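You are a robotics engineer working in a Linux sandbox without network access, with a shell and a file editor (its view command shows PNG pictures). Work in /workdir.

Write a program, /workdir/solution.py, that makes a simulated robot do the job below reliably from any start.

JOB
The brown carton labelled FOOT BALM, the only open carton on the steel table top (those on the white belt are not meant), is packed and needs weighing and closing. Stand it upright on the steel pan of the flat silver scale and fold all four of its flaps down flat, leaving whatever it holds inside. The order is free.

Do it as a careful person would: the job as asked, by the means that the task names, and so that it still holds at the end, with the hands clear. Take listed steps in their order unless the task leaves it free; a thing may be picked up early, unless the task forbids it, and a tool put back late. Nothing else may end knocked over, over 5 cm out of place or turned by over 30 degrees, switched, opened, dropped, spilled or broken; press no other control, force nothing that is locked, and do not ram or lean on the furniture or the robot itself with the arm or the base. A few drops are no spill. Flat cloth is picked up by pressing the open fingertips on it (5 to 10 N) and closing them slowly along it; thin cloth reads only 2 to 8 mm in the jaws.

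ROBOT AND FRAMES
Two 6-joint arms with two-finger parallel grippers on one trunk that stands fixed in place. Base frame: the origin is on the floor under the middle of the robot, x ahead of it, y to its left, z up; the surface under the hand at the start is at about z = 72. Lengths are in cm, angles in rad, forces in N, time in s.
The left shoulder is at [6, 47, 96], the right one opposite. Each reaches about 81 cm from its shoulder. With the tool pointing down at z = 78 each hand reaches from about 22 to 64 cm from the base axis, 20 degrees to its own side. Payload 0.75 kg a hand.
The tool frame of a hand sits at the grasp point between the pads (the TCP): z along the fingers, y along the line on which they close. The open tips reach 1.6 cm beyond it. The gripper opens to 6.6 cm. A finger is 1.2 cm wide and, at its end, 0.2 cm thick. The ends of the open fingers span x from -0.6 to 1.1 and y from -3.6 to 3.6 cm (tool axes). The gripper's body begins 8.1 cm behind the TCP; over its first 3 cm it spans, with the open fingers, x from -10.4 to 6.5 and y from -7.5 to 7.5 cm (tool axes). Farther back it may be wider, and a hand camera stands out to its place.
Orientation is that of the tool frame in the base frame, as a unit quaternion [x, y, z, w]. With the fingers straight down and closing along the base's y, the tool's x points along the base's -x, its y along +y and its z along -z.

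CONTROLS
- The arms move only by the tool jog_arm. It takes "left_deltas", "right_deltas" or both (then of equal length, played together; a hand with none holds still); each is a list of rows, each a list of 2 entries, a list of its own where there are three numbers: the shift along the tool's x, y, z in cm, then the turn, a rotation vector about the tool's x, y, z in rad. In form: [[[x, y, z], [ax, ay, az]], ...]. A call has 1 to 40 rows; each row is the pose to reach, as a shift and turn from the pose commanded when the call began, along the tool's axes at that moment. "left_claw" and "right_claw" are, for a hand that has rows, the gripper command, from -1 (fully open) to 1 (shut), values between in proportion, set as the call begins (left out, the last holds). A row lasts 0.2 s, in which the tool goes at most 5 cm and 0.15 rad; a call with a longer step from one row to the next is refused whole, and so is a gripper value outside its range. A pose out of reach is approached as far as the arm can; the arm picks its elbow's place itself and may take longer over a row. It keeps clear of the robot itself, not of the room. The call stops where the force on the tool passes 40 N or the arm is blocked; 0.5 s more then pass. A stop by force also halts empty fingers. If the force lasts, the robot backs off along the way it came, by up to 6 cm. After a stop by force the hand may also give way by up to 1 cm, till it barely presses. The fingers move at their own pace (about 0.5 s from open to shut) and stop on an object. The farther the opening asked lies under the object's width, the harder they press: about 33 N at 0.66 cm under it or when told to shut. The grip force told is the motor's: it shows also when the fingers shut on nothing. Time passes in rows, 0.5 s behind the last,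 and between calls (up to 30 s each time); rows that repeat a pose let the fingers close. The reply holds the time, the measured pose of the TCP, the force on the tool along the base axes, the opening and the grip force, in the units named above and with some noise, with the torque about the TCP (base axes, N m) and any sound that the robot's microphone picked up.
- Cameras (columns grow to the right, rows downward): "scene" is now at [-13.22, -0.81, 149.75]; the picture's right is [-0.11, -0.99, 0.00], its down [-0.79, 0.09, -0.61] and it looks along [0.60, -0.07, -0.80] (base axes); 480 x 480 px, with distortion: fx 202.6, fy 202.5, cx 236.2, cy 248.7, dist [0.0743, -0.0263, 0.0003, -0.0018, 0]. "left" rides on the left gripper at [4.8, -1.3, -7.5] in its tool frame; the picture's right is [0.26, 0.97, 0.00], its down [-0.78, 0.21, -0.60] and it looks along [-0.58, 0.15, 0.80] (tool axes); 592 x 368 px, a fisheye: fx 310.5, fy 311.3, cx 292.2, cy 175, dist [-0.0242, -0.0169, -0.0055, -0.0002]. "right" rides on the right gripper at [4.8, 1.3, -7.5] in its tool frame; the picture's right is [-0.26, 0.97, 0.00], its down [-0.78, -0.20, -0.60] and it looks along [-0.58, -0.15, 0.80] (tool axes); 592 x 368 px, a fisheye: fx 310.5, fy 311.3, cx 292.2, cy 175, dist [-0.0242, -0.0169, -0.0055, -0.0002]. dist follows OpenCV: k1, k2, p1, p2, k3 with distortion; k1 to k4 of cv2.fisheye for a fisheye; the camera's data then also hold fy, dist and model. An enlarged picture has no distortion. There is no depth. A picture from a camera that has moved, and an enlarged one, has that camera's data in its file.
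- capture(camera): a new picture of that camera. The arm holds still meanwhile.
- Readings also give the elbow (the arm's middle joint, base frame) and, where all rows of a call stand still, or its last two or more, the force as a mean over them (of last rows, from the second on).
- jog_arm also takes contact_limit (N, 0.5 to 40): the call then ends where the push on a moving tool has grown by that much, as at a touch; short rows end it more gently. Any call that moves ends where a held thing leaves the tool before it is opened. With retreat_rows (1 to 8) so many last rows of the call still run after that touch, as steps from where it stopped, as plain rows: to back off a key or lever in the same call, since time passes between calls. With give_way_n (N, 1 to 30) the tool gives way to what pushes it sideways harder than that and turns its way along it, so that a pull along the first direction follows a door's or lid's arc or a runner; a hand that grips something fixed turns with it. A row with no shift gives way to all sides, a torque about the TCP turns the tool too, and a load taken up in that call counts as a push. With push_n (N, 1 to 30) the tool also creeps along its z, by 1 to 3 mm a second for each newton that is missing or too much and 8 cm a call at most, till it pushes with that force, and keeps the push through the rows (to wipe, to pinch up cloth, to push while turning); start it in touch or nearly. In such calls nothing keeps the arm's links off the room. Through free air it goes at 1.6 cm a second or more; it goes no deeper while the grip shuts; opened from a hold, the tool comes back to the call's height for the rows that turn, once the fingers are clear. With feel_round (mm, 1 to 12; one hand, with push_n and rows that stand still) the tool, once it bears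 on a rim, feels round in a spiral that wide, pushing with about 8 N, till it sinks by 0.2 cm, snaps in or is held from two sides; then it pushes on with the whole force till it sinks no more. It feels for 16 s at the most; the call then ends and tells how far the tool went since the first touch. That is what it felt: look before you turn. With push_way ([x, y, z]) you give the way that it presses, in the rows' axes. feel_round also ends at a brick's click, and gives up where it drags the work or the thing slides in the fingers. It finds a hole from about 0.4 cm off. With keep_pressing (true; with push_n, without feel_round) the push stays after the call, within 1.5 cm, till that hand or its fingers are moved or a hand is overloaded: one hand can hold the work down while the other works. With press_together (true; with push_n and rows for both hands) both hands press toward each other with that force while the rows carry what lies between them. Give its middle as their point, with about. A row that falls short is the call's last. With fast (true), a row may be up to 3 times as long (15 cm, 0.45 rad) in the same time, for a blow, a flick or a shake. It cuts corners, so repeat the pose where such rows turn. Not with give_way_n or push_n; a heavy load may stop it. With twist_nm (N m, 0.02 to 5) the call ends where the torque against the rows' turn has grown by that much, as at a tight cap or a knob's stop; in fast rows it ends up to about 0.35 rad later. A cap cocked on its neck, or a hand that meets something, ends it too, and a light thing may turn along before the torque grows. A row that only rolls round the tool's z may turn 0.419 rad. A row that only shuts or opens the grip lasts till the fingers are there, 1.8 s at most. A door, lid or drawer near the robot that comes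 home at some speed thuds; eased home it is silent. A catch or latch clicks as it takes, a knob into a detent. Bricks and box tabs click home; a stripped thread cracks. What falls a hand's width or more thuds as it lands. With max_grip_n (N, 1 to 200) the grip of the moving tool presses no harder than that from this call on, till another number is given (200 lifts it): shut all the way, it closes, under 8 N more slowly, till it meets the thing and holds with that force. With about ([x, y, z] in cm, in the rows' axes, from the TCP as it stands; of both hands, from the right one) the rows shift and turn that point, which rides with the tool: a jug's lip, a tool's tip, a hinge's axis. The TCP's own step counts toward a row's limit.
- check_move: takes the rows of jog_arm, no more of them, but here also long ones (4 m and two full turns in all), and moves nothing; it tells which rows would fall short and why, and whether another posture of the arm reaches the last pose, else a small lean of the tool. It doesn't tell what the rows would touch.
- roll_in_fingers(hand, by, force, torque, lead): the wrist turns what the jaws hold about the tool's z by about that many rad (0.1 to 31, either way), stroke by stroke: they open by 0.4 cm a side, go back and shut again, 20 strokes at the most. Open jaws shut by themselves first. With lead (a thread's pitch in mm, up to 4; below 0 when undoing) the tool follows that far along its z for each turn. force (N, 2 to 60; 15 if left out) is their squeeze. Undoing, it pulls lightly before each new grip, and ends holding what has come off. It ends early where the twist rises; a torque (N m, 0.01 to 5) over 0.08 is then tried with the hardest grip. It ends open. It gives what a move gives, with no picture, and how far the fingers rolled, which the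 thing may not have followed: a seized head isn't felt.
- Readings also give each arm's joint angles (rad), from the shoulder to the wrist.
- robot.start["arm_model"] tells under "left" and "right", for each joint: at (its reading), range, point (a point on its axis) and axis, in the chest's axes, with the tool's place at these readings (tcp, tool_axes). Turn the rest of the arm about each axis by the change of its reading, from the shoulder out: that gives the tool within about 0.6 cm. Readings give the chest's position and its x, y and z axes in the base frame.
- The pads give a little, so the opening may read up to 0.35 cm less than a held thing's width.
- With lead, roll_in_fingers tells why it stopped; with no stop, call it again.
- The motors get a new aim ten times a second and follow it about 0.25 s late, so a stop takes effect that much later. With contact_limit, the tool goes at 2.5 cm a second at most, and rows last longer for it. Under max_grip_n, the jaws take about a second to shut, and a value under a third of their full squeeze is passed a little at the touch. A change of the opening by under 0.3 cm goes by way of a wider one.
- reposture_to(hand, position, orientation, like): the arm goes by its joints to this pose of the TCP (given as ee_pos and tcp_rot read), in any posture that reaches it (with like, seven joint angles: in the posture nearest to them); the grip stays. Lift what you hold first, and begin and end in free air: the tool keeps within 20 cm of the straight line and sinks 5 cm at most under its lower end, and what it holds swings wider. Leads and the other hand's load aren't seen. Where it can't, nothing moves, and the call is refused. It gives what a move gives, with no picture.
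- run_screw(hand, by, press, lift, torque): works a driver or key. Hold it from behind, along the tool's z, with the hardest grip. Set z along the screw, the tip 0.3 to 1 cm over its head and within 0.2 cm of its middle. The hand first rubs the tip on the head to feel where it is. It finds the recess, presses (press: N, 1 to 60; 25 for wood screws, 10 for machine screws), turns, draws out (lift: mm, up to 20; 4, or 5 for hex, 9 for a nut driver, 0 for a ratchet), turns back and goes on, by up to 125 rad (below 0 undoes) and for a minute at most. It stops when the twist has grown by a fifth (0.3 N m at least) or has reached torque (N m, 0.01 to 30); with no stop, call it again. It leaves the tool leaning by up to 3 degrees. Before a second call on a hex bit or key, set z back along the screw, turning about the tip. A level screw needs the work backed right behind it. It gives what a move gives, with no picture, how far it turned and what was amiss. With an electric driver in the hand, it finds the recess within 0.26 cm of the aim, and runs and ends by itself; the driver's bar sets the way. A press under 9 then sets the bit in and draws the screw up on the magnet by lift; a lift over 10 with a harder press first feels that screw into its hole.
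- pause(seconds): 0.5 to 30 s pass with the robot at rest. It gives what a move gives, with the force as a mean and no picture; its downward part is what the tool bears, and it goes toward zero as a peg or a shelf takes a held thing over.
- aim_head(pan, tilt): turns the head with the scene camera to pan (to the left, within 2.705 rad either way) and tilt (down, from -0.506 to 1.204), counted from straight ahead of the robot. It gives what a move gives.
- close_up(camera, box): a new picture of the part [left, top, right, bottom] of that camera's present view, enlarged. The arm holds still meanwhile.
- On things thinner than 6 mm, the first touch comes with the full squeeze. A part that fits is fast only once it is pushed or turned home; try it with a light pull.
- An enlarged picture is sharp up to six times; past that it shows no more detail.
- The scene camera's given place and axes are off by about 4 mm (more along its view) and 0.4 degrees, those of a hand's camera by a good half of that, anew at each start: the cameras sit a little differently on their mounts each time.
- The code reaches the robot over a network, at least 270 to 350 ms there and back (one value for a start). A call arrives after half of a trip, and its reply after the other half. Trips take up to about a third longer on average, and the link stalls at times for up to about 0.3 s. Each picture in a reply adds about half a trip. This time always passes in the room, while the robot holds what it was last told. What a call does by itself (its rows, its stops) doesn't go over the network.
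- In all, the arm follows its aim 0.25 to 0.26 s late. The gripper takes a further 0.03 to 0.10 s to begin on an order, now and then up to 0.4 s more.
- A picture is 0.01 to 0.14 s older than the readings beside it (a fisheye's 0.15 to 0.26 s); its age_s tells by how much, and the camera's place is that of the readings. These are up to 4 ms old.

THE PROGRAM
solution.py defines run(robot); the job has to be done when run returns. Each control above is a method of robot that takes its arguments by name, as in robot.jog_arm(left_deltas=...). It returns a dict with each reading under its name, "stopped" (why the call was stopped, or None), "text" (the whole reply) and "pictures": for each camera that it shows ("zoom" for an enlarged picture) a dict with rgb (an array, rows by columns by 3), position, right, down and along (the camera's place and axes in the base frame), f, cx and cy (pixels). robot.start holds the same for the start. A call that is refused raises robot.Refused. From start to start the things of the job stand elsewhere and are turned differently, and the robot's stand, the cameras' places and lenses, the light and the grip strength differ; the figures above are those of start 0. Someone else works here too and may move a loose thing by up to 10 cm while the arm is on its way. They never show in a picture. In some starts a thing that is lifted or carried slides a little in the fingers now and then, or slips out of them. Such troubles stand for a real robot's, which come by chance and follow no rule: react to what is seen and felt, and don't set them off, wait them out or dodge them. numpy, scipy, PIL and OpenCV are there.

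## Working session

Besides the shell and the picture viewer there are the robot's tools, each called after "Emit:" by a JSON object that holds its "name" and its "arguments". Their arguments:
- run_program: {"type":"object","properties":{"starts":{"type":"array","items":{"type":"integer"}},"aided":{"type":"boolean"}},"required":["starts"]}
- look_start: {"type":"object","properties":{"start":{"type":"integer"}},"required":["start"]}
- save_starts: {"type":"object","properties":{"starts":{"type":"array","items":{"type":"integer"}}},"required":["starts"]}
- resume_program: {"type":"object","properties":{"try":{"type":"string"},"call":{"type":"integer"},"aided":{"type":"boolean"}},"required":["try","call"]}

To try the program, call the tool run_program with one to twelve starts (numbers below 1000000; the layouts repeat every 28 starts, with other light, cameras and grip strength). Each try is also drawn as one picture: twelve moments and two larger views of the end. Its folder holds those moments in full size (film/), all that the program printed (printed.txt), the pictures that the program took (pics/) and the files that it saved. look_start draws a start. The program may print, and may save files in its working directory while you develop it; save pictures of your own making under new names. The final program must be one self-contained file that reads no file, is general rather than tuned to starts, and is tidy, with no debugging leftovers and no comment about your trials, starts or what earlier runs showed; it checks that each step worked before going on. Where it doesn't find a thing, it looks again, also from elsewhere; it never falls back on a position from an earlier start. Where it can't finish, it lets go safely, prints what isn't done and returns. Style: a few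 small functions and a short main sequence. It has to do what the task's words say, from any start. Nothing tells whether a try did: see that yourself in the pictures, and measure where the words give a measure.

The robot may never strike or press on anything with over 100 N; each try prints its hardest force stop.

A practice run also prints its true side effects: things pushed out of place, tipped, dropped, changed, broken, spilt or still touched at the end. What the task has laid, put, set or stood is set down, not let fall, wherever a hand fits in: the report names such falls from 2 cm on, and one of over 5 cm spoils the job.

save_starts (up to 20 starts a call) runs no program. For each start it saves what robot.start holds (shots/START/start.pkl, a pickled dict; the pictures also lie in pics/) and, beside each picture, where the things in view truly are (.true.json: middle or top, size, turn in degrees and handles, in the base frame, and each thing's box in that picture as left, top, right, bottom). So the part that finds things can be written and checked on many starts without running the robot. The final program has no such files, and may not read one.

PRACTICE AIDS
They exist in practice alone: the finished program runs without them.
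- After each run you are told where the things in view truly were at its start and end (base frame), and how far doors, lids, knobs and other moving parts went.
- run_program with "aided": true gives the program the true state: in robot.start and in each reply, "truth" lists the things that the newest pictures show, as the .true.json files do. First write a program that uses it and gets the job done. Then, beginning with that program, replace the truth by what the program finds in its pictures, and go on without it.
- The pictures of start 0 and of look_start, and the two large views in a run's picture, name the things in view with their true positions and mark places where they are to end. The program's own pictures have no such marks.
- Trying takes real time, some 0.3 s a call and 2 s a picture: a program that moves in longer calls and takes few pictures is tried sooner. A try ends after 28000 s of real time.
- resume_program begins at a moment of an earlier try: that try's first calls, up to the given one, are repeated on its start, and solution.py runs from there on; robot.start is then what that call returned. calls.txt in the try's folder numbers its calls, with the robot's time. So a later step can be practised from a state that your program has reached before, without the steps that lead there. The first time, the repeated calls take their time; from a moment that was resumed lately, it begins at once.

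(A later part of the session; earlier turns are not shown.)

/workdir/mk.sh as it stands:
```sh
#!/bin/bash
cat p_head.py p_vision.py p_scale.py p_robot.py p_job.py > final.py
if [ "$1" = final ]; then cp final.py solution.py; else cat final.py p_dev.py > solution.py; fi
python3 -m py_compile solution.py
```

Emit:
{"name": "run_program", "arguments": {"starts": [101,214,327,440,553,666,779,892,1005,1118,1231,1344], "aided": false}}

```text
start 101: the program ran to its end; ended at 207 s after 108 calls; force stops 0; side effects: none; picture: runs/014_start101/film.png
truly, at the start (base frame, cm): cardboard carton middle [42.1, 13.0, 77.7], turned -59.0 degrees; check scale pan top [39.8, -27.0, 73.8], turned -90.0 degrees; left carton flap middle [37.2, 21.0, 86.5], turned to 0.0 degrees (shut 90.0, open 0.0); right carton flap middle [47.2, 4.7, 86.5], turned to -7.0 degrees (shut 90.0, open 0.0); front carton flap middle [35.7, 9.1, 86.8], turned to -10.0 degrees (shut 90.0, open 0.0); back carton flap middle [48.2, 16.7, 86.8], turned to -4.0 degrees (shut 90.0, open 0.0); tube cap middle [36.0, 17.1, 74.5], turned 31.0 degrees; foot balm tube middle [44.1, 15.6, 73.6], turned -149.0 degrees; foot balm tube middle [40.1, 10.4, 73.6], turned 31.0 degrees; tube cap middle [48.2, 8.9, 74.5], turned -149.0 degrees; check scale middle [38.0, -27.0, 72.9], turned -90.0 degrees; check scale tare button middle [28.1, -34.1, 73.9], slid to -0.0 (shut 0.0, open 0.2)
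truly, at the end (base frame, cm): cardboard carton middle [39.6, -26.8, 79.5], turned 90.0 degrees; check scale pan top [39.8, -27.0, 73.8], turned -90.0 degrees; left carton flap middle [39.5, -32.8, 84.9], turned to 90.2 degrees (shut 90.0, open 0.0); right carton flap middle [39.6, -20.8, 84.9], turned to 90.1 degrees (shut 90.0, open 0.0); front carton flap middle [43.2, -26.8, 85.3], turned to 90.3 degrees (shut 90.0, open 0.0); back carton flap middle [36.0, -26.8, 85.3], turned to 90.4 degrees (shut 90.0, open 0.0); check scale tare button middle [28.1, -34.1, 73.9], slid to -0.0 (shut 0.0, open 0.2); tube cap middle [42.9, -34.0, 76.3], turned -176.0 degrees; foot balm tube middle [36.6, -27.7, 75.4], turned -2.0 degrees; foot balm tube middle [42.4, -26.1, 75.4], turned -176.0 degrees; check scale middle [38.0, -27.0, 72.9], turned -90.0 degrees; tube cap middle [36.8, -19.8, 76.3], turned -2.0 degrees; tube cap middle [48.8, 57.9, 75.5], turned 90.0 degrees; rubber stamp middle [42.0, -68.0, 75.9], turned -85.0 degrees; lot card middle [28.5, -71.0, 72.1], turned -90.0 degrees; carton belt button middle [58.0, -59.5, 79.1], slid to -0.0 (shut 0.0, open 0.4)
truly, parts that move: left carton flap turns from 90 (shut) to 0 (open) degrees: 0 at the start, 0 to 90.6 on the way, 90.2 at the end; right carton flap turns from 90 (shut) to 0 (open) degrees: -7 at the start, -7 to 90.2 on the way, 90.1 at the end; front carton flap turns from 90 (shut) to 0 (open) degrees: -10 at the start, -10 to 90.5 on the way, 90.3 at the end; back carton flap turns from 90 (shut) to 0 (open) degrees: -4 at the start, -5.3 to 90.5 on the way, 90.4 at the end; check scale tare button slides from 0 (shut) to 2 (open) mm: -0 at the start, -0 to -0 on the way, -0 at the end; carton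 belt button slides from 0 (shut) to 4 (open) mm: -0 at the start, -0 to -0 on the way, -0 at the end
The carton stands on the scale with its four flaps folded down.

start 214: the program ran to its end; ended at 238 s after 123 calls; force stops 0; side effects: none; picture: runs/014_start214/film.png
truly, at the start (base frame, cm): cardboard carton middle [33.0, 21.0, 77.7], turned -88.0 degrees; check scale pan top [39.8, -22.0, 73.8], turned -90.0 degrees; left carton flap middle [32.7, 30.3, 86.5], turned to 0.0 degrees (shut 90.0, open 0.0); right carton flap middle [33.3, 11.2, 86.5], turned to -7.0 degrees (shut 90.0, open 0.0); front carton flap middle [25.5, 20.7, 86.8], turned to -10.0 degrees (shut 90.0, open 0.0); back carton flap middle [40.2, 21.2, 86.8], turned to -4.0 degrees (shut 90.0, open 0.0); tube cap middle [36.3, 14.4, 74.5], turned -178.0 degrees; foot balm tube middle [29.9, 19.7, 73.6], turned 2.0 degrees; foot balm tube middle [36.1, 22.3, 73.6], turned -178.0 degrees; tube cap middle [29.7, 27.6, 74.5], turned 2.0 degrees; check scale middle [38.0, -22.0, 72.9], turned -90.0 degrees; check scale tare button middle [28.1, -29.1, 73.9], slid to -0.0 (shut 0.0, open 0.2)
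truly, at the end (base frame, cm): cardboard carton middle [39.9, -21.7, 79.5], turned 91.0 degrees; check scale pan top [39.8, -22.0, 73.8], turned -90.0 degrees; left carton flap middle [40.0, -27.7, 84.9], turned to 91.4 degrees (shut 90.0, open 0.0); right carton flap middle [39.8, -15.7, 84.9], turned to 90.1 degrees (shut 90.0, open 0.0); front carton flap middle [43.5, -21.6, 85.3], turned to 90.3 degrees (shut 90.0, open 0.0); back carton flap middle [36.3, -21.7, 85.3], turned to 90.4 degrees (shut 90.0, open 0.0); check scale tare button middle [28.1, -29.1, 73.9], slid to -0.0 (shut 0.0, open 0.2); tube cap middle [42.6, -28.6, 76.3], turned -178.0 degrees; rubber stamp middle [42.0, -63.0, 75.9], turned -85.0 degrees; foot balm tube middle [36.4, -22.3, 75.4], turned -1.0 degrees; lot card middle [28.5, -66.0, 72.1], turned -90.0 degrees; foot balm tube middle [42.3, -20.7, 75.4], turned -178.0 degrees; check scale middle [38.0, -22.0, 72.9], turned -90.0 degrees; tube cap middle [48.8, 62.9, 75.5], turned 90.0 degrees; tray belt button middle [58.0, -60.5, 79.1], slid to -0.0 (shut 0.0, open 0.4); tube cap middle [36.5, -14.4, 76.3], turned -1.0 degrees
truly, parts that move: left carton flap turns from 90 (shut) to 0 (open) degrees: 0 at the start, 0 to 91.8 on the way, 91.4 at the end; right carton flap turns from 90 (shut) to 0 (open) degrees: -7 at the start, -7 to 90.1 on the way, 90.1 at the end; front carton flap turns from 90 (shut) to 0 (open) degrees: -10 at the start, -10 to 90.6 on the way, 90.3 at the end; back carton flap turns from 90 (shut) to 0 (open) degrees: -4 at the start, -5.1 to 90.6 on the way, 90.4 at the end; check scale tare button slides from 0 (shut) to 2 (open) mm: -0 at the start, -0 to -0 on the way, -0 at the end; carton belt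 button slides from 0 (shut) to 4 (open) mm: -0 at the start, -0 to -0 on the way, -0 at the end; tray belt button slides from 0 (shut) to 4 (open) mm: -0 at the start, -0 to -0 on the way, -0 at the end
The carton stands on the scale with its four flaps folded down.

start 327: the program ran to its end; ended at 153 s after 79 calls; force stops 0; side effects: none; picture: runs/014_start327/film.png
truly, at the start (base frame, cm): cardboard carton middle [32.3, 8.3, 77.7], turned -32.0 degrees; check scale pan top [34.8, -22.0, 73.8], turned -90.0 degrees; left carton flap middle [24.3, 13.2, 86.5], turned to 0.0 degrees (shut 90.0, open 0.0); right carton flap middle [40.6, 3.2, 86.5], turned to -7.0 degrees (shut 90.0, open 0.0); front carton flap middle [28.4, 1.9, 86.8], turned to -10.0 degrees (shut 90.0, open 0.0); back carton flap middle [36.1, 14.4, 86.8], turned to -4.0 degrees (shut 90.0, open 0.0); check scale middle [33.0, -22.0, 72.9], turned -90.0 degrees; foot balm tube middle [31.7, 5.0, 73.6], turned 58.0 degrees; tube cap middle [39.6, 7.4, 74.5], turned -122.0 degrees; tube cap middle [25.0, 9.2, 74.5], turned 58.0 degrees; foot balm tube middle [32.9, 11.6, 73.6], turned -122.0 degrees; tube cap middle [51.2, -22.6, 74.0], turned -89.0 degrees; check scale tare button middle [23.1, -29.1, 73.9], slid to -0.0 (shut 0.0, open 0.2); body cream tube middle [57.4, -16.0, 73.0], turned -87.0 degrees; body cream tube middle [59.1, -22.5, 73.0], turned -89.0 degrees; taped carton middle [65.0, 0.0, 77.8], turned -95.0 degrees
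truly, at the end (base frame, cm): cardboard carton middle [34.6, -21.9, 79.5], turned -90.0 degrees; check scale pan top [34.8, -22.0, 73.8], turned -90.0 degrees; left carton flap middle [34.6, -15.9, 84.9], turned to 90.1 degrees (shut 90.0, open 0.0); right carton flap middle [34.6, -27.9, 84.9], turned to 90.9 degrees (shut 90.0, open 0.0); front carton flap middle [31.0, -21.9, 85.3], turned to 90.3 degrees (shut 90.0, open 0.0); back carton flap middle [38.2, -21.9, 85.3], turned to 90.4 degrees (shut 90.0, open 0.0); tube cap middle [37.8, -28.9, 76.3], turned 180.0 degrees; check scale tare button middle [23.1, -29.1, 73.9], slid to -0.0 (shut 0.0, open 0.2); rubber stamp middle [37.0, -63.0, 75.9], turned -85.0 degrees; foot balm tube middle [31.5, -23.0, 75.4], turned 1.0 degrees; foot balm tube middle [37.8, -21.0, 75.4], turned 180.0 degrees; lot card middle [23.5, -66.0, 72.1], turned -90.0 degrees; check scale middle [33.0, -22.0, 72.9], turned -90.0 degrees; tube cap middle [43.8, 62.9, 75.5], turned 90.0 degrees; tube cap middle [31.4, -15.1, 76.3], turned 1.0 degrees; tube belt button middle [53.0, -66.5, 79.1], slid to -0.0 (shut 0.0, open 0.4)
truly, parts that move: left carton flap turns from 90 (shut) to 0 (open) degrees: 0 at the start, 0 to 90.1 on the way, 90.1 at the end; right carton flap turns from 90 (shut) to 0 (open) degrees: -7 at the start, -7 to 91.2 on the way, 90.9 at the end; front carton flap turns from 90 (shut) to 0 (open) degrees: -10 at the start, -10 to 90.6 on the way, 90.3 at the end; back carton flap turns from 90 (shut) to 0 (open) degrees: -4 at the start, -4.1 to 90.5 on the way, 90.4 at the end; check scale tare button slides from 0 (shut) to 2 (open) mm: -0 at the start, -0 to -0 on the way, -0 at the end; belt speed switch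 turns from -40 (shut) to 40 (open) degrees: -40 at the start, -40 to -40 on the way, -40 at the end; carton belt button slides from 0 (shut) to 4 (open) mm: -0 at the start, -0 to -0 on the way, -0 at the end; tube belt button slides from 0 (shut) to 4 (open) mm: -0 at the start, -0 to -0 on the way, -0 at the end
The carton stands on the scale with its four flaps folded down.

start 440: the program ran to its end; ended at 187 s after 106 calls; force stops 0; side effects: none; picture: runs/014_start440/film.png
truly, at the start (base frame, cm): cardboard carton middle [44.8, 15.6, 77.7], turned -96.0 degrees; check scale pan top [44.8, -22.0, 73.8], turned -90.0 degrees; left carton flap middle [45.7, 24.9, 86.5], turned to 0.0 degrees (shut 90.0, open 0.0); right carton flap middle [43.9, 5.9, 86.5], turned to -7.0 degrees (shut 90.0, open 0.0); front carton flap middle [37.3, 16.3, 86.8], turned to -10.0 degrees (shut 90.0, open 0.0); back carton flap middle [52.0, 14.9, 86.8], turned to -4.0 degrees (shut 90.0, open 0.0); tube cap middle [42.4, 22.6, 74.5], turned -6.0 degrees; foot balm tube middle [41.6, 14.7, 73.6], turned -6.0 degrees; foot balm tube middle [48.0, 16.5, 73.6], turned 174.0 degrees; tube cap middle [47.2, 8.6, 74.5], turned 174.0 degrees; check scale middle [43.0, -22.0, 72.9], turned -90.0 degrees; check scale tare button middle [33.1, -29.1, 73.9], slid to -0.0 (shut 0.0, open 0.2)
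truly, at the end (base frame, cm): cardboard carton middle [44.0, -21.8, 79.5], turned -91.0 degrees; check scale pan top [44.8, -22.0, 73.8], turned -90.0 degrees; left carton flap middle [44.1, -15.8, 84.9], turned to 91.5 degrees (shut 90.0, open 0.0); right carton flap middle [43.9, -27.8, 84.9], turned to 91.3 degrees (shut 90.0, open 0.0); front carton flap middle [40.4, -21.7, 85.3], turned to 90.3 degrees (shut 90.0, open 0.0); back carton flap middle [47.6, -21.8, 85.3], turned to 90.4 degrees (shut 90.0, open 0.0); check scale tare button middle [33.1, -29.1, 73.9], slid to -0.0 (shut 0.0, open 0.2); tube cap middle [46.8, -28.5, 76.3], turned 179.0 degrees; foot balm tube middle [40.8, -22.9, 75.4], turned -1.0 degrees; lot card middle [33.5, -66.0, 72.1], turned -90.0 degrees; rubber stamp middle [47.0, -63.0, 75.9], turned -85.0 degrees; check scale middle [43.0, -22.0, 72.9], turned -90.0 degrees; foot balm tube middle [47.0, -20.6, 75.4], turned 179.0 degrees; tube cap middle [40.9, -15.0, 76.3], turned -1.0 degrees
truly, parts that move: left carton flap turns from 90 (shut) to 0 (open) degrees: 0 at the start, 0 to 91.9 on the way, 91.5 at the end; right carton flap turns from 90 (shut) to 0 (open) degrees: -7 at the start, -7 to 91.5 on the way, 91.3 at the end; front carton flap turns from 90 (shut) to 0 (open) degrees: -10 at the start, -10 to 90.6 on the way, 90.3 at the end; back carton flap turns from 90 (shut) to 0 (open) degrees: -4 at the start, -6.2 to 90.5 on the way, 90.4 at the end; check scale tare button slides from 0 (shut) to 2 (open) mm: -0 at the start, -0 to -0 on the way, -0 at the end; carton belt button slides from 0 (shut) to 4 (open) mm: -0 at the start, -0 to -0 on the way, -0 at the end
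The carton stands on the scale with its four flaps folded down.

start 553: the program ran to its end; ended at 191 s after 101 calls; force stops 0; side effects: none; picture: runs/014_start553/film.png
truly, at the start (base frame, cm): cardboard carton middle [39.4, 9.1, 77.7], turned 166.0 degrees; check scale pan top [34.8, -27.0, 73.8], turned -90.0 degrees; left carton flap middle [48.5, 6.9, 86.5], turned to 0.0 degrees (shut 90.0, open 0.0); right carton flap middle [29.9, 11.4, 86.5], turned to -7.0 degrees (shut 90.0, open 0.0); front carton flap middle [41.2, 16.4, 86.8], turned to -10.0 degrees (shut 90.0, open 0.0); back carton flap middle [37.7, 2.1, 86.8], turned to -4.0 degrees (shut 90.0, open 0.0); tube cap middle [32.1, 7.7, 74.5], turned 76.0 degrees; foot balm tube middle [39.8, 5.8, 73.6], turned 76.0 degrees; check scale middle [33.0, -27.0, 72.9], turned -90.0 degrees; foot balm tube middle [39.0, 12.4, 73.6], turned -104.0 degrees; tube cap middle [46.7, 10.5, 74.5], turned -104.0 degrees; tube cap middle [51.2, -27.6, 74.0], turned -89.0 degrees; check scale tare button middle [23.1, -34.1, 73.9], slid to -0.0 (shut 0.0, open 0.2); body cream tube middle [57.4, -21.0, 73.0], turned -87.0 degrees; taped carton middle [65.0, -5.0, 77.8], turned -95.0 degrees; body cream tube middle [59.1, -27.5, 73.0], turned -89.0 degrees
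truly, at the end (base frame, cm): cardboard carton middle [34.9, -26.6, 79.5], turned 90.0 degrees; check scale pan top [34.8, -27.0, 73.8], turned -90.0 degrees; left carton flap middle [34.9, -32.6, 84.9], turned to 90.7 degrees (shut 90.0, open 0.0); right carton flap middle [34.8, -20.6, 84.9], turned to 90.2 degrees (shut 90.0, open 0.0); front carton flap middle [38.5, -26.6, 85.3], turned to 90.4 degrees (shut 90.0, open 0.0); back carton flap middle [31.3, -26.6, 85.3], turned to 90.3 degrees (shut 90.0, open 0.0); tube cap middle [37.9, -33.2, 76.3], turned -180.0 degrees; check scale tare button middle [23.1, -34.1, 73.9], slid to -0.0 (shut 0.0, open 0.2); foot balm tube middle [31.6, -27.6, 75.4], turned -1.0 degrees; foot balm tube middle [37.8, -25.3, 75.4], turned -180.0 degrees; check scale middle [33.0, -27.0, 72.9], turned -90.0 degrees; tube cap middle [43.8, 57.9, 75.5], turned 90.0 degrees; tube cap middle [31.8, -19.7, 76.3], turned -1.0 degrees; rubber stamp middle [37.0, -68.0, 75.9], turned -85.0 degrees; hand cream tube middle [51.8, 57.9, 75.3], turned 90.0 degrees; lot card middle [23.5, -71.0, 72.1], turned -90.0 degrees
truly, parts that move: left carton flap turns from 90 (shut) to 0 (open) degrees: 0 at the start, -0.1 to 90.9 on the way, 90.7 at the end; right carton flap turns from 90 (shut) to 0 (open) degrees: -7 at the start, -7 to 90.4 on the way, 90.2 at the end; front carton flap turns from 90 (shut) to 0 (open) degrees: -10 at the start, -10 to 90.6 on the way, 90.4 at the end; back carton flap turns from 90 (shut) to 0 (open) degrees: -4 at the start, -4.3 to 90.6 on the way, 90.3 at the end; check scale tare button slides from 0 (shut) to 2 (open) mm: -0 at the start, -0 to -0 on the way, -0 at the end; carton belt button slides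 from 0 (shut) to 4 (open) mm: -0 at the start, -0 to -0 on the way, -0 at the end
The carton stands on the scale with its four flaps folded down.

start 666: the program ran to its end; ended at 216 s after 114 calls; force stops 0; side effects: none; picture: runs/014_start666/film.png
truly, at the start (base frame, cm): cardboard carton middle [31.2, 23.0, 77.7], turned -146.0 degrees; check scale pan top [34.8, -17.0, 73.8], turned -90.0 degrees; left carton flap middle [38.9, 28.3, 86.5], turned to 0.0 degrees (shut 90.0, open 0.0); right carton flap middle [23.2, 17.5, 86.5], turned to -7.0 degrees (shut 90.0, open 0.0); front carton flap middle [27.0, 29.2, 86.8], turned to -10.0 degrees (shut 90.0, open 0.0); back carton flap middle [35.3, 17.1, 86.8], turned to -4.0 degrees (shut 90.0, open 0.0); tube cap middle [35.0, 29.3, 74.5], turned -56.0 degrees; tube cap middle [27.4, 16.6, 74.5], turned 124.0 degrees; check scale middle [33.0, -17.0, 72.9], turned -90.0 degrees; foot balm tube middle [28.5, 24.9, 73.6], turned -56.0 degrees; foot balm tube middle [34.0, 21.1, 73.6], turned 124.0 degrees; check scale tare button middle [23.1, -24.1, 73.9], slid to -0.0 (shut 0.0, open 0.2); tube cap middle [51.2, -17.6, 74.0], turned -89.0 degrees; tube cap middle [43.8, 67.9, 75.5], turned 90.0 degrees; body cream tube middle [57.4, -11.0, 73.0], turned -87.0 degrees; taped carton middle [65.0, 5.0, 77.8], turned -95.0 degrees
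truly, at the end (base frame, cm): cardboard carton middle [34.9, -17.1, 79.5], turned -90.0 degrees; check scale pan top [34.8, -17.0, 73.8], turned -90.0 degrees; left carton flap middle [34.9, -11.1, 84.8], turned to 92.1 degrees (shut 90.0, open 0.0); right carton flap middle [34.8, -23.1, 84.8], turned to 92.1 degrees (shut 90.0, open 0.0); front carton flap middle [31.3, -17.1, 85.3], turned to 90.3 degrees (shut 90.0, open 0.0); back carton flap middle [38.5, -17.1, 85.3], turned to 90.5 degrees (shut 90.0, open 0.0); rubber stamp middle [37.0, -58.0, 75.9], turned -85.0 degrees; carton belt button middle [53.0, -49.5, 79.1], slid to -0.0 (shut 0.0, open 0.4); tube cap middle [37.9, -23.8, 76.3], turned 179.0 degrees; lot card middle [23.5, -61.0, 72.1], turned -90.0 degrees; check scale tare button middle [23.1, -24.1, 73.9], slid to -0.0 (shut 0.0, open 0.2); tray belt button middle [53.0, -55.5, 79.1], slid to -0.0 (shut 0.0, open 0.4); tube belt button middle [53.0, -61.5, 79.1], slid to -0.0 (shut 0.0, open 0.4); foot balm tube middle [31.8, -18.3, 75.4], turned -1.0 degrees; ink pad middle [36.0, -69.5, 72.8], turned -90.0 degrees; foot balm tube middle [38.0, -15.9, 75.4], turned 179.0 degrees
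truly, parts that move: left carton flap turns from 90 (shut) to 0 (open) degrees: 0 at the start, 0 to 92.5 on the way, 92.1 at the end; right carton flap turns from 90 (shut) to 0 (open) degrees: -7 at the start, -7 to 92.4 on the way, 92.1 at the end; front carton flap turns from 90 (shut) to 0 (open) degrees: -10 at the start, -10 to 90.6 on the way, 90.3 at the end; back carton flap turns from 90 (shut) to 0 (open) degrees: -4 at the start, -4 to 90.6 on the way, 90.5 at the end; check scale tare button slides from 0 (shut) to 2 (open) mm: -0 at the start, -0 to -0 on the way, -0 at the end; belt speed switch turns from -40 (shut) to 40 (open) degrees: -40 at the start, -40 to -40 on the way, -40 at the end; carton belt button slides from 0 (shut) to 4 (open) mm: -0 at the start, -0 to -0 on the way, -0 at the end; tray belt button slides from 0 (shut) to 4 (open) mm: -0 at the start, -0 to -0 on the way, -0 at the end
The carton stands on the scale with its four flaps folded down.

start 779: the program ran to its end; ended at 195 s after 107 calls; force stops 0; side effects: none; picture: runs/014_start779/film.png
truly, at the start (base frame, cm): cardboard carton middle [29.1, 7.5, 77.7], turned 85.0 degrees; check scale pan top [34.8, -22.0, 73.8], turned -90.0 degrees; left carton flap middle [28.3, -1.8, 86.5], turned to 0.0 degrees (shut 90.0, open 0.0); right carton flap middle [29.9, 17.2, 86.5], turned to -7.0 degrees (shut 90.0, open 0.0); front carton flap middle [36.6, 6.9, 86.8], turned to -10.0 degrees (shut 90.0, open 0.0); back carton flap middle [21.9, 8.1, 86.8], turned to -4.0 degrees (shut 90.0, open 0.0); tube cap middle [31.6, 0.5, 74.5], turned 175.0 degrees; foot balm tube middle [32.3, 8.4, 73.6], turned 175.0 degrees; foot balm tube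 middle [25.9, 6.5, 73.6], turned -5.0 degrees; check scale middle [33.0, -22.0, 72.9], turned -90.0 degrees; tube cap middle [26.6, 14.4, 74.5], turned -5.0 degrees; tube cap middle [51.2, -22.6, 74.0], turned -89.0 degrees; check scale tare button middle [23.1, -29.1, 73.9], slid to -0.0 (shut 0.0, open 0.2); body cream tube middle [57.4, -16.0, 73.0], turned -87.0 degrees; taped carton middle [65.0, 0.0, 77.8], turned -95.0 degrees; body cream tube middle [59.1, -22.5, 73.0], turned -89.0 degrees
truly, at the end (base frame, cm): cardboard carton middle [34.6, -21.9, 79.5], turned 90.0 degrees; left carton flap middle [34.6, -27.9, 84.9], turned to 90.1 degrees (shut 90.0, open 0.0); right carton flap middle [34.6, -15.9, 84.9], turned to 90.1 degrees (shut 90.0, open 0.0); front carton flap middle [38.2, -21.9, 85.3], turned to 90.4 degrees (shut 90.0, open 0.0); back carton flap middle [31.0, -21.9, 85.3], turned to 90.3 degrees (shut 90.0, open 0.0); tube cap middle [37.9, -28.5, 76.3], turned -179.0 degrees; check scale tare button middle [23.1, -29.1, 73.9], slid to -0.0 (shut 0.0, open 0.2); rubber stamp middle [37.0, -63.0, 75.9], turned -85.0 degrees; foot balm tube middle [31.5, -22.9, 75.4], turned 1.0 degrees; carton belt button middle [53.0, -54.5, 79.1], slid to -0.0 (shut 0.0, open 0.4); foot balm tube middle [37.7, -20.6, 75.4], turned -179.0 degrees; lot card middle [23.5, -66.0, 72.1], turned -90.0 degrees; check scale middle [33.0, -22.0, 72.9], turned -90.0 degrees; tray belt button middle [53.0, -60.5, 79.1], slid to -0.0 (shut 0.0, open 0.4); tube cap middle [43.8, 62.9, 75.5], turned 90.0 degrees; tube belt button middle [53.0, -66.5, 79.1], slid to -0.0 (shut 0.0, open 0.4)
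truly, parts that move: left carton flap turns from 90 (shut) to 0 (open) degrees: 0 at the start, 0 to 90.2 on the way, 90.1 at the end; right carton flap turns from 90 (shut) to 0 (open) degrees: -7 at the start, -7 to 90.2 on the way, 90.1 at the end; front carton flap turns from 90 (shut) to 0 (open) degrees: -10 at the start, -10.1 to 90.5 on the way, 90.4 at the end; back carton flap turns from 90 (shut) to 0 (open) degrees: -4 at the start, -4.4 to 90.6 on the way, 90.3 at the end; check scale tare button slides from 0 (shut) to 2 (open) mm: -0 at the start, -0 to -0 on the way, -0 at the end; belt speed switch turns from -40 (shut) to 40 (open) degrees: -40 at the start, -40 to -40 on the way, -40 at the end; carton belt button slides from 0 (shut) to 4 (open) mm: -0 at the start, -0 to -0 on the way, -0 at the end; tray belt button slides from 0 (shut) to 4 (open) mm: -0 at the start, -0 to -0 on the way, -0 at the end
The carton stands on the scale with its four flaps folded down.

start 892: the program ran to its end; ended at 150 s after 78 calls; force stops 1, the hardest at 44 N; side effects: none; picture: runs/014_start892/film.png
truly, at the start (base frame, cm): cardboard carton middle [35.4, 1.2, 77.7], turned 134.0 degrees; check scale pan top [34.8, -27.0, 73.8], turned -90.0 degrees; left carton flap middle [41.9, -5.5, 86.5], turned to 0.0 degrees (shut 90.0, open 0.0); right carton flap middle [28.6, 8.2, 86.5], turned to -7.0 degrees (shut 90.0, open 0.0); front carton flap middle [40.8, 6.5, 86.8], turned to -10.0 degrees (shut 90.0, open 0.0); back carton flap middle [30.3, -3.8, 86.8], turned to -4.0 degrees (shut 90.0, open 0.0); tube cap middle [28.5, 3.8, 74.5], turned 44.0 degrees; foot balm tube middle [36.8, 4.2, 73.6], turned -136.0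 degrees; foot balm tube middle [34.0, -1.8, 73.6], turned 44.0 degrees; tube cap middle [42.3, -1.4, 74.5], turned -136.0 degrees; check scale middle [33.0, -27.0, 72.9], turned -90.0 degrees; check scale tare button middle [23.1, -34.1, 73.9], slid to -0.0 (shut 0.0, open 0.2); tube cap middle [51.2, -27.6, 74.0], turned -89.0 degrees; body cream tube middle [57.4, -21.0, 73.0], turned -87.0 degrees; taped carton middle [65.0, -5.0, 77.8], turned -95.0 degrees; body cream tube middle [59.1, -27.5, 73.0], turned -89.0 degrees
truly, at the end (base frame, cm): cardboard carton middle [35.6, -26.7, 79.5], turned 89.0 degrees; check scale pan top [34.8, -27.0, 73.8], turned -90.0 degrees; left carton flap middle [35.5, -32.7, 84.9], turned to 90.5 degrees (shut 90.0, open 0.0); right carton flap middle [35.6, -20.7, 84.9], turned to 90.8 degrees (shut 90.0, open 0.0); front carton flap middle [39.2, -26.8, 85.3], turned to 90.4 degrees (shut 90.0, open 0.0); back carton flap middle [32.0, -26.7, 85.3], turned to 90.3 degrees (shut 90.0, open 0.0); tube cap middle [40.5, -33.8, 76.3], turned -175.0 degrees; check scale tare button middle [23.1, -34.1, 73.9], slid to -0.0 (shut 0.0, open 0.2); foot balm tube middle [34.7, -27.9, 75.4], turned -5.0 degrees; foot balm tube middle [39.8, -25.9, 75.4], turned -175.0 degrees; tube cap middle [43.8, 57.9, 75.5], turned 90.0 degrees; check scale middle [33.0, -27.0, 72.9], turned -90.0 degrees; rubber stamp middle [37.0, -68.0, 75.9], turned -85.0 degrees; tube cap middle [35.4, -20.0, 76.3], turned -5.0 degrees; hand cream tube middle [51.7, 57.9, 75.3], turned 90.0 degrees; lot card middle [23.5, -71.0, 72.1], turned -90.0 degrees
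truly, parts that move: left carton flap turns from 90 (shut) to 0 (open) degrees: 0 at the start, 0 to 90.8 on the way, 90.5 at the end; right carton flap turns from 90 (shut) to 0 (open) degrees: -7 at the start, -7.1 to 91.2 on the way, 90.8 at the end; front carton flap turns from 90 (shut) to 0 (open) degrees: -10 at the start, -11.2 to 90.6 on the way, 90.4 at the end; back carton flap turns from 90 (shut) to 0 (open) degrees: -4 at the start, -18.7 to 90.6 on the way, 90.3 at the end; check scale tare button slides from 0 (shut) to 2 (open) mm: -0 at the start, -0 to -0 on the way, -0 at the end; carton belt button slides from 0 (shut) to 4 (open) mm: -0 at the start, -0 to -0 on the way, -0 at the end; tray belt button slides from 0 (shut) to 4 (open) mm: -0 at the start, -0 to -0 on the way, -0 at the end
The carton stands on the scale with its four flaps folded down.

start 1005: the program ran to its end; ended at 233 s after 123 calls; force stops 0; side effects: none; picture: runs/014_start1005/film.png
truly, at the start (base frame, cm): cardboard carton middle [48.6, 11.0, 77.7], turned 29.0 degrees; check scale pan top [44.8, -17.0, 73.8], turned -90.0 degrees; left carton flap middle [40.4, 6.4, 86.5], turned to 0.0 degrees (shut 90.0, open 0.0); right carton flap middle [57.1, 15.8, 86.5], turned to -7.0 degrees (shut 90.0, open 0.0); front carton flap middle [52.3, 4.4, 86.8], turned to -10.0 degrees (shut 90.0, open 0.0); back carton flap middle [45.1, 17.3, 86.8], turned to -4.0 degrees (shut 90.0, open 0.0); check scale middle [43.0, -17.0, 72.9], turned -90.0 degrees; check scale tare button middle [33.1, -24.1, 73.9], slid to -0.0 (shut 0.0, open 0.2); tube cap middle [44.3, 5.0, 74.5], turned 119.0 degrees; foot balm tube middle [51.2, 8.9,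 73.6], turned 119.0 degrees; foot balm tube middle [46.0, 13.1, 73.6], turned -61.0 degrees; tube cap middle [61.2, -17.6, 74.0], turned -89.0 degrees; tube cap middle [52.9, 17.0, 74.5], turned -61.0 degrees; body cream tube middle [67.4, -11.0, 73.0], turned -87.0 degrees; body cream tube middle [69.1, -17.5, 73.0], turned -89.0 degrees
truly, at the end (base frame, cm): cardboard carton middle [44.7, -16.7, 79.5], turned 90.0 degrees; check scale pan top [44.8, -17.0, 73.8], turned -90.0 degrees; left carton flap middle [44.7, -22.7, 84.8], turned to 92.3 degrees (shut 90.0, open 0.0); right carton flap middle [44.7, -10.7, 84.9], turned to 90.1 degrees (shut 90.0, open 0.0); front carton flap middle [48.3, -16.7, 85.3], turned to 90.4 degrees (shut 90.0, open 0.0); back carton flap middle [41.1, -16.7, 85.3], turned to 90.3 degrees (shut 90.0, open 0.0); lot card middle [33.5, -61.0, 72.1], turned -90.0 degrees; check scale tare button middle [33.1, -24.1, 73.9], slid to -0.0 (shut 0.0, open 0.2); rubber stamp middle [47.0, -58.0, 75.9], turned -85.0 degrees; tube cap middle [45.8, -23.6, 76.3], turned 177.0 degrees; ink pad middle [46.0, -69.5, 72.8], turned -90.0 degrees
truly, parts that move: left carton flap turns from 90 (shut) to 0 (open) degrees: 0 at the start, 0 to 92.6 on the way, 92.3 at the end; right carton flap turns from 90 (shut) to 0 (open) degrees: -7 at the start, -7.2 to 90.2 on the way, 90.1 at the end; front carton flap turns from 90 (shut) to 0 (open) degrees: -10 at the start, -10.5 to 90.6 on the way, 90.4 at the end; back carton flap turns from 90 (shut) to 0 (open) degrees: -4 at the start, -4.4 to 90.5 on the way, 90.3 at the end; check scale tare button slides from 0 (shut) to 2 (open) mm: -0 at the start, -0 to -0 on the way, -0 at the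 end; carton belt button slides from 0 (shut) to 4 (open) mm: -0 at the start, -0 to -0 on the way, -0 at the end; tray belt button slides from 0 (shut) to 4 (open) mm: -0 at the start, -0 to -0 on the way, -0 at the end
The carton stands on the scale with its four flaps folded down.

start 1118: the program ran to its end; ended at 229 s after 120 calls; force stops 0; side effects: none; picture: runs/014_start1118/film.png
truly, at the start (base frame, cm): cardboard carton middle [33.3, 18.3, 77.7], turned -35.0 degrees; check scale pan top [34.8, -17.0, 73.8], turned -90.0 degrees; left carton flap middle [25.7, 23.7, 86.5], turned to 0.0 degrees (shut 90.0, open 0.0); right carton flap middle [41.3, 12.6, 86.5], turned to -7.0 degrees (shut 90.0, open 0.0); front carton flap middle [28.9, 12.2, 86.8], turned to -10.0 degrees (shut 90.0, open 0.0); back carton flap middle [37.5, 24.2, 86.8], turned to -4.0 degrees (shut 90.0, open 0.0); foot balm tube middle [32.5, 15.1, 73.6], turned 55.0 degrees; check scale middle [33.0, -17.0, 72.9], turned -90.0 degrees; tube cap middle [26.0, 19.7, 74.5], turned 55.0 degrees; tube cap middle [40.6, 16.9, 74.5], turned -125.0 degrees; foot balm tube middle [34.1, 21.5, 73.6], turned -125.0 degrees; check scale tare button middle [23.1, -24.1, 73.9], slid to -0.0 (shut 0.0, open 0.2); tube cap middle [51.2, -17.6, 74.0], turned -89.0 degrees; body cream tube middle [57.4, -11.0, 73.0], turned -87.0 degrees; taped carton middle [65.0, 5.0, 77.8], turned -95.0 degrees; body cream tube middle [59.1, -17.5, 73.0], turned -89.0 degrees
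truly, at the end (base frame, cm): cardboard carton middle [35.0, -16.8, 79.5], turned -89.0 degrees; check scale pan top [34.8, -17.0, 73.8], turned -90.0 degrees; left carton flap middle [34.9, -10.8, 84.8], turned to 91.8 degrees (shut 90.0, open 0.0); right carton flap middle [35.1, -22.8, 84.8], turned to 93.0 degrees (shut 90.0, open 0.0); front carton flap middle [31.4, -16.8, 85.3], turned to 90.3 degrees (shut 90.0, open 0.0); back carton flap middle [38.6, -16.7, 85.3], turned to 90.5 degrees (shut 90.0, open 0.0); rubber stamp middle [37.0, -58.0, 75.9], turned -85.0 degrees; carton belt button middle [53.0, -49.5, 79.1], slid to -0.0 (shut 0.0, open 0.4); lot card middle [23.5, -61.0, 72.1], turned -90.0 degrees; tube cap middle [37.7, -23.9, 76.3], turned 177.0 degrees; tray belt button middle [53.0, -55.5, 79.1], slid to -0.0 (shut 0.0, open 0.4); check scale tare button middle [23.1, -24.1, 73.9], slid to -0.0 (shut 0.0, open 0.2); tube belt button middle [53.0, -61.5, 79.1], slid to -0.0 (shut 0.0, open 0.4); foot balm tube middle [31.6, -17.9, 75.4], turned 1.0 degrees; ink pad middle [36.0, -69.5, 72.8], turned -90.0 degrees; foot balm tube middle [38.1, -15.9, 75.4], turned 177.0 degrees
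truly, parts that move: left carton flap turns from 90 (shut) to 0 (open) degrees: 0 at the start, 0 to 92.2 on the way, 91.8 at the end; right carton flap turns from 90 (shut) to 0 (open) degrees: -7 at the start, -7 to 93.3 on the way, 93 at the end; front carton flap turns from 90 (shut) to 0 (open) degrees: -10 at the start, -10 to 90.6 on the way, 90.3 at the end; back carton flap turns from 90 (shut) to 0 (open) degrees: -4 at the start, -7.4 to 90.5 on the way, 90.5 at the end; check scale tare button slides from 0 (shut) to 2 (open) mm: -0 at the start, -0 to -0 on the way, -0 at the end; belt speed switch turns from -40 (shut) to 40 (open) degrees: -40 at the start, -40 to -40 on the way, -40 at the end; carton belt button slides from 0 (shut) to 4 (open) mm: -0 at the start, -0 to -0 on the way, -0 at the end; tray belt button slides from 0 (shut) to 4 (open) mm: -0 at the start, -0 to -0 on the way, -0 at the end
The carton stands on the scale with its four flaps folded down.

start 1231: the program ran to its end; ended at 189 s after 102 calls; force stops 0; side effects: none; picture: runs/014_start1231/film.png
truly, at the start (base frame, cm): cardboard carton middle [36.9, 16.0, 77.7], turned 33.0 degrees; check scale pan top [34.8, -27.0, 73.8], turned -90.0 degrees; left carton flap middle [29.1, 10.9, 86.5], turned to 0.0 degrees (shut 90.0, open 0.0); right carton flap middle [45.1, 21.3, 86.5], turned to -7.0 degrees (shut 90.0, open 0.0); front carton flap middle [41.0, 9.7, 86.8], turned to -10.0 degrees (shut 90.0, open 0.0); back carton flap middle [33.0, 22.0, 86.8], turned to -4.0 degrees (shut 90.0, open 0.0); tube cap middle [32.9, 9.7, 74.5], turned 123.0 degrees; tube cap middle [40.9, 22.2, 74.5], turned -57.0 degrees; foot balm tube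 middle [39.6, 14.0, 73.6], turned 123.0 degrees; foot balm tube middle [34.2, 17.9, 73.6], turned -57.0 degrees; tube cap middle [43.8, 57.9, 75.5], turned 90.0 degrees; hand cream tube middle [51.8, 57.9, 75.3], turned 90.0 degrees; check scale middle [33.0, -27.0, 72.9], turned -90.0 degrees; hand cream tube middle [50.1, 63.0, 74.6], turned -90.0 degrees
truly, at the end (base frame, cm): cardboard carton middle [34.5, -26.6, 79.5], turned 90.0 degrees; left carton flap middle [34.5, -32.6, 84.9], turned to 90.2 degrees (shut 90.0, open 0.0); right carton flap middle [34.5, -20.6, 84.9], turned to 90.4 degrees (shut 90.0, open 0.0); front carton flap middle [38.1, -26.6, 85.3], turned to 90.4 degrees (shut 90.0, open 0.0); back carton flap middle [30.9, -26.6, 85.3], turned to 90.3 degrees (shut 90.0, open 0.0); tube cap middle [37.6, -33.3, 76.3], turned -179.0 degrees; check scale tare button middle [23.1, -34.1, 73.9], slid to -0.0 (shut 0.0, open 0.2); foot balm tube middle [37.5, -25.4, 75.4], turned -179.0 degrees; tube cap middle [43.8, 57.9, 75.5], turned 90.0 degrees; check scale middle [33.0, -27.0, 72.9], turned -90.0 degrees; rubber stamp middle [37.0, -68.0, 75.9], turned -85.0 degrees; hand cream tube middle [51.8, 57.9, 75.3], turned 90.0 degrees; lot card middle [23.5, -71.0, 72.1], turned -90.0 degrees; tube cap middle [43.9, 68.0, 75.5], turned 90.0 degrees; tube cap middle [51.2, -27.6, 74.0], turned -89.0 degrees; hand cream tube middle [50.1, 63.0, 74.6], turned -90.0 degrees
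truly, parts that move: left carton flap turns from 90 (shut) to 0 (open) degrees: 0 at the start, 0 to 90.2 on the way, 90.2 at the end; right carton flap turns from 90 (shut) to 0 (open) degrees: -7 at the start, -7 to 90.8 on the way, 90.4 at the end; front carton flap turns from 90 (shut) to 0 (open) degrees: -10 at the start, -10 to 90.6 on the way, 90.4 at the end; back carton flap turns from 90 (shut) to 0 (open) degrees: -4 at the start, -4 to 90.5 on the way, 90.3 at the end; check scale tare button slides from 0 (shut) to 2 (open) mm: -0 at the start, -0 to -0 on the way, -0 at the end; carton belt button slides from 0 (shut) to 4 (open) mm: -0 at the start, -0 to -0 on the way, -0 at the end; tray belt button slides from 0 (shut) to 4 (open) mm: -0 at the start, -0 to -0 on the way, -0 at the end
The carton stands on the scale with its four flaps folded down.

start 1344: the program ran to its end; ended at 190 s after 102 calls; force stops 0; side effects: none; picture: runs/014_start1344/film.png
truly, at the start (base frame, cm): cardboard carton middle [42.2, 19.6, 77.7], turned 159.0 degrees; check scale pan top [39.8, -27.0, 73.8], turned -90.0 degrees; left carton flap middle [50.9, 16.2, 86.5], turned to 0.0 degrees (shut 90.0, open 0.0); right carton flap middle [33.1, 23.1, 86.5], turned to -7.0 degrees (shut 90.0, open 0.0); front carton flap middle [44.9, 26.6, 86.8], turned to -10.0 degrees (shut 90.0, open 0.0); back carton flap middle [39.6, 12.9, 86.8], turned to -4.0 degrees (shut 90.0, open 0.0); foot balm tube middle [42.2, 16.3, 73.6], turned 69.0 degrees; tube cap middle [34.8, 19.1, 74.5], turned 69.0 degrees; tube cap middle [49.6, 20.1, 74.5], turned -111.0 degrees; foot balm tube middle [42.2, 22.9, 73.6], turned -111.0 degrees;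 check scale middle [38.0, -27.0, 72.9], turned -90.0 degrees; tube cap middle [48.8, 57.9, 75.5], turned 90.0 degrees; hand cream tube middle [56.8, 57.9, 75.3], turned 90.0 degrees; taped carton middle [70.0, -5.0, 77.8], turned -95.0 degrees; tube cap middle [56.2, -27.6, 74.0], turned -89.0 degrees; check scale tare button middle [28.1, -34.1, 73.9], slid to -0.0 (shut 0.0, open 0.2)
truly, at the end (base frame, cm): cardboard carton middle [39.6, -26.8, 79.5], turned -90.0 degrees; left carton flap middle [39.6, -20.8, 84.9], turned to 90.6 degrees (shut 90.0, open 0.0); right carton flap middle [39.6, -32.8, 84.9], turned to 90.1 degrees (shut 90.0, open 0.0); front carton flap middle [36.0, -26.8, 85.3], turned to 90.4 degrees (shut 90.0, open 0.0); back carton flap middle [43.2, -26.8, 85.3], turned to 90.3 degrees (shut 90.0, open 0.0); check scale tare button middle [28.1, -34.1, 73.9], slid to -0.0 (shut 0.0, open 0.2); tube cap middle [43.1, -33.5, 76.3], turned -179.0 degrees; foot balm tube middle [36.8, -27.9, 75.4], turned 0.0 degrees; foot balm tube middle [43.0, -25.6, 75.4], turned -179.0 degrees; check scale middle [38.0, -27.0, 72.9], turned -90.0 degrees; tube cap middle [36.9, -20.0, 76.3], turned 0.0 degrees; tube cap middle [48.8, 57.9, 75.5], turned 90.0 degrees; rubber stamp middle [42.0, -68.0, 75.9], turned -85.0 degrees; lot card middle [28.5, -71.0, 72.1], turned -90.0 degrees; carton belt button middle [58.0, -59.5, 79.1], slid to -0.0 (shut 0.0, open 0.4); hand cream tube middle [56.8, 57.9, 75.3], turned 90.0 degrees
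truly, parts that move: left carton flap turns from 90 (shut) to 0 (open) degrees: 0 at the start, 0 to 90.8 on the way, 90.6 at the end; right carton flap turns from 90 (shut) to 0 (open) degrees: -7 at the start, -7 to 90.1 on the way, 90.1 at the end; front carton flap turns from 90 (shut) to 0 (open) degrees: -10 at the start, -10 to 90.5 on the way, 90.4 at the end; back carton flap turns from 90 (shut) to 0 (open) degrees: -4 at the start, -4.1 to 90.5 on the way, 90.3 at the end; check scale tare button slides from 0 (shut) to 2 (open) mm: -0 at the start, -0 to -0 on the way, -0 at the end; carton belt button slides from 0 (shut) to 4 (open) mm: -0 at the start, -0 to -0 on the way, -0 at the end
The carton stands on the scale with its four flaps folded down.
```

```bash
cd /workdir/runs/014_start892 && ls . film pics | head -60; cut -c1-200 calls.txt | sed -n 1,45p
```

```text
.:
calls.txt
film
film.png
pics
printed.txt
solution.py

film:
00_0s.png
01_8s.png
02_21s.png
03_38s.png
04_49s.png
05_61s.png
06_77s.png
07_89s.png
08_100s.png
09_120s.png
10_138s.png
11_150s.png

pics:
000_left.json
000_left.png
000_right.json
000_right.png
000_scene.json
000_scene.png
002_scene.json
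002_scene.png
008_zoom.json
008_zoom.png
010_zoom.json
010_zoom.png
011_zoom.json
011_zoom.png
013_zoom.json
013_zoom.png
014_zoom.json
014_zoom.png
015_zoom.json
015_zoom.png
021_zoom.json
021_zoom.png
024_zoom.json
024_zoom.png
029_zoom.json
029_zoom.png
031_zoom.json
031_zoom.png
034_zoom.json
034_zoom.png
036_zoom.json
036_zoom.png
039_zoom.json
039_zoom.png
042_zoom.json
042_zoom.png
048_zoom.json
1 1.4 s aim_head
2 1.7 s capture
3 4.9 s jog_arm
4 6.5 s jog_arm
5 8.2 s jog_arm
6 9.2 s jog_arm
7 9.5 s close_up
8 12.3 s jog_arm
9 12.6 s close_up
10 15.9 s close_up
11 17.1 s close_up
12 20.1 s close_up
13 20.9 s close_up
14 23.0 s jog_arm
15 26.3 s jog_arm
16 29.6 s jog_arm
17 29.9 s close_up
18 32.4 s jog_arm
19 32.7 s close_up
20 35.1 s jog_arm
21 36.5 s jog_arm
22 38.3 s jog_arm
23 38.7 s close_up
24 41.0 s jog_arm
25 41.3 s close_up
26 43.5 s jog_arm
27 43.8 s close_up
28 46.0 s jog_arm
29 46.4 s close_up
30 48.6 s jog_arm
31 49.0 s close_up
32 51.0 s jog_arm
33 53.2 s jog_arm
34 53.5 s close_up
35 55.2 s jog_arm
36 57.2 s jog_arm
37 61.3 s jog_arm
38 61.6 s close_up
39 65.8 s close_up
40 67.6 s jog_arm
41 71.6 s jog_arm
42 71.9 s close_up
43 76.7 s jog_arm
44 78.5 s jog_arm
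45 80.4 s jog_arm
```

View /workdir/runs/014_start892/film.png

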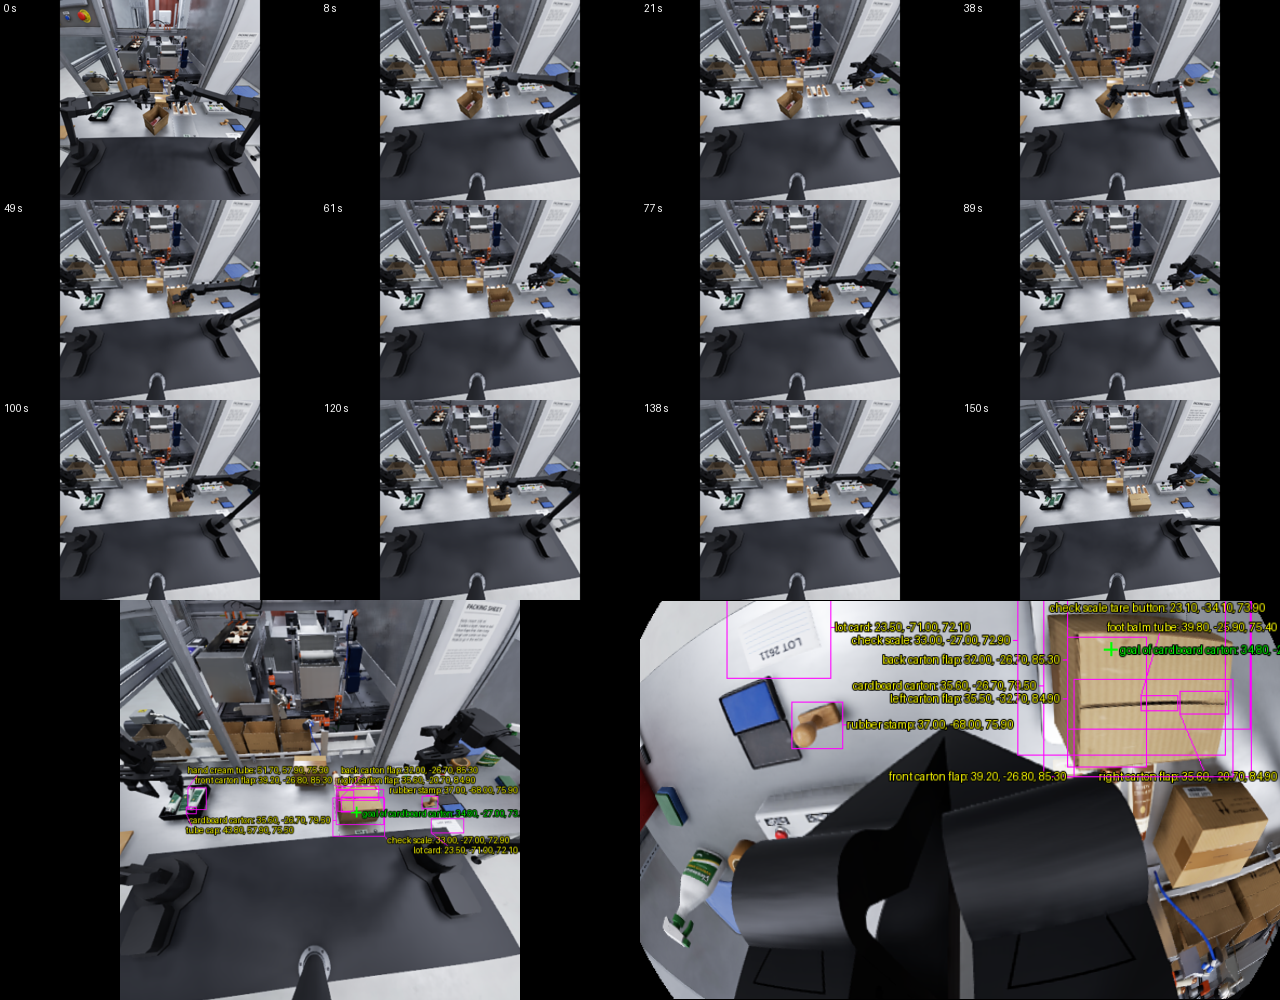

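```bash
cd /workdir && cp solution.py good_014.py && ./mk.sh
```

```text
(no output)
```

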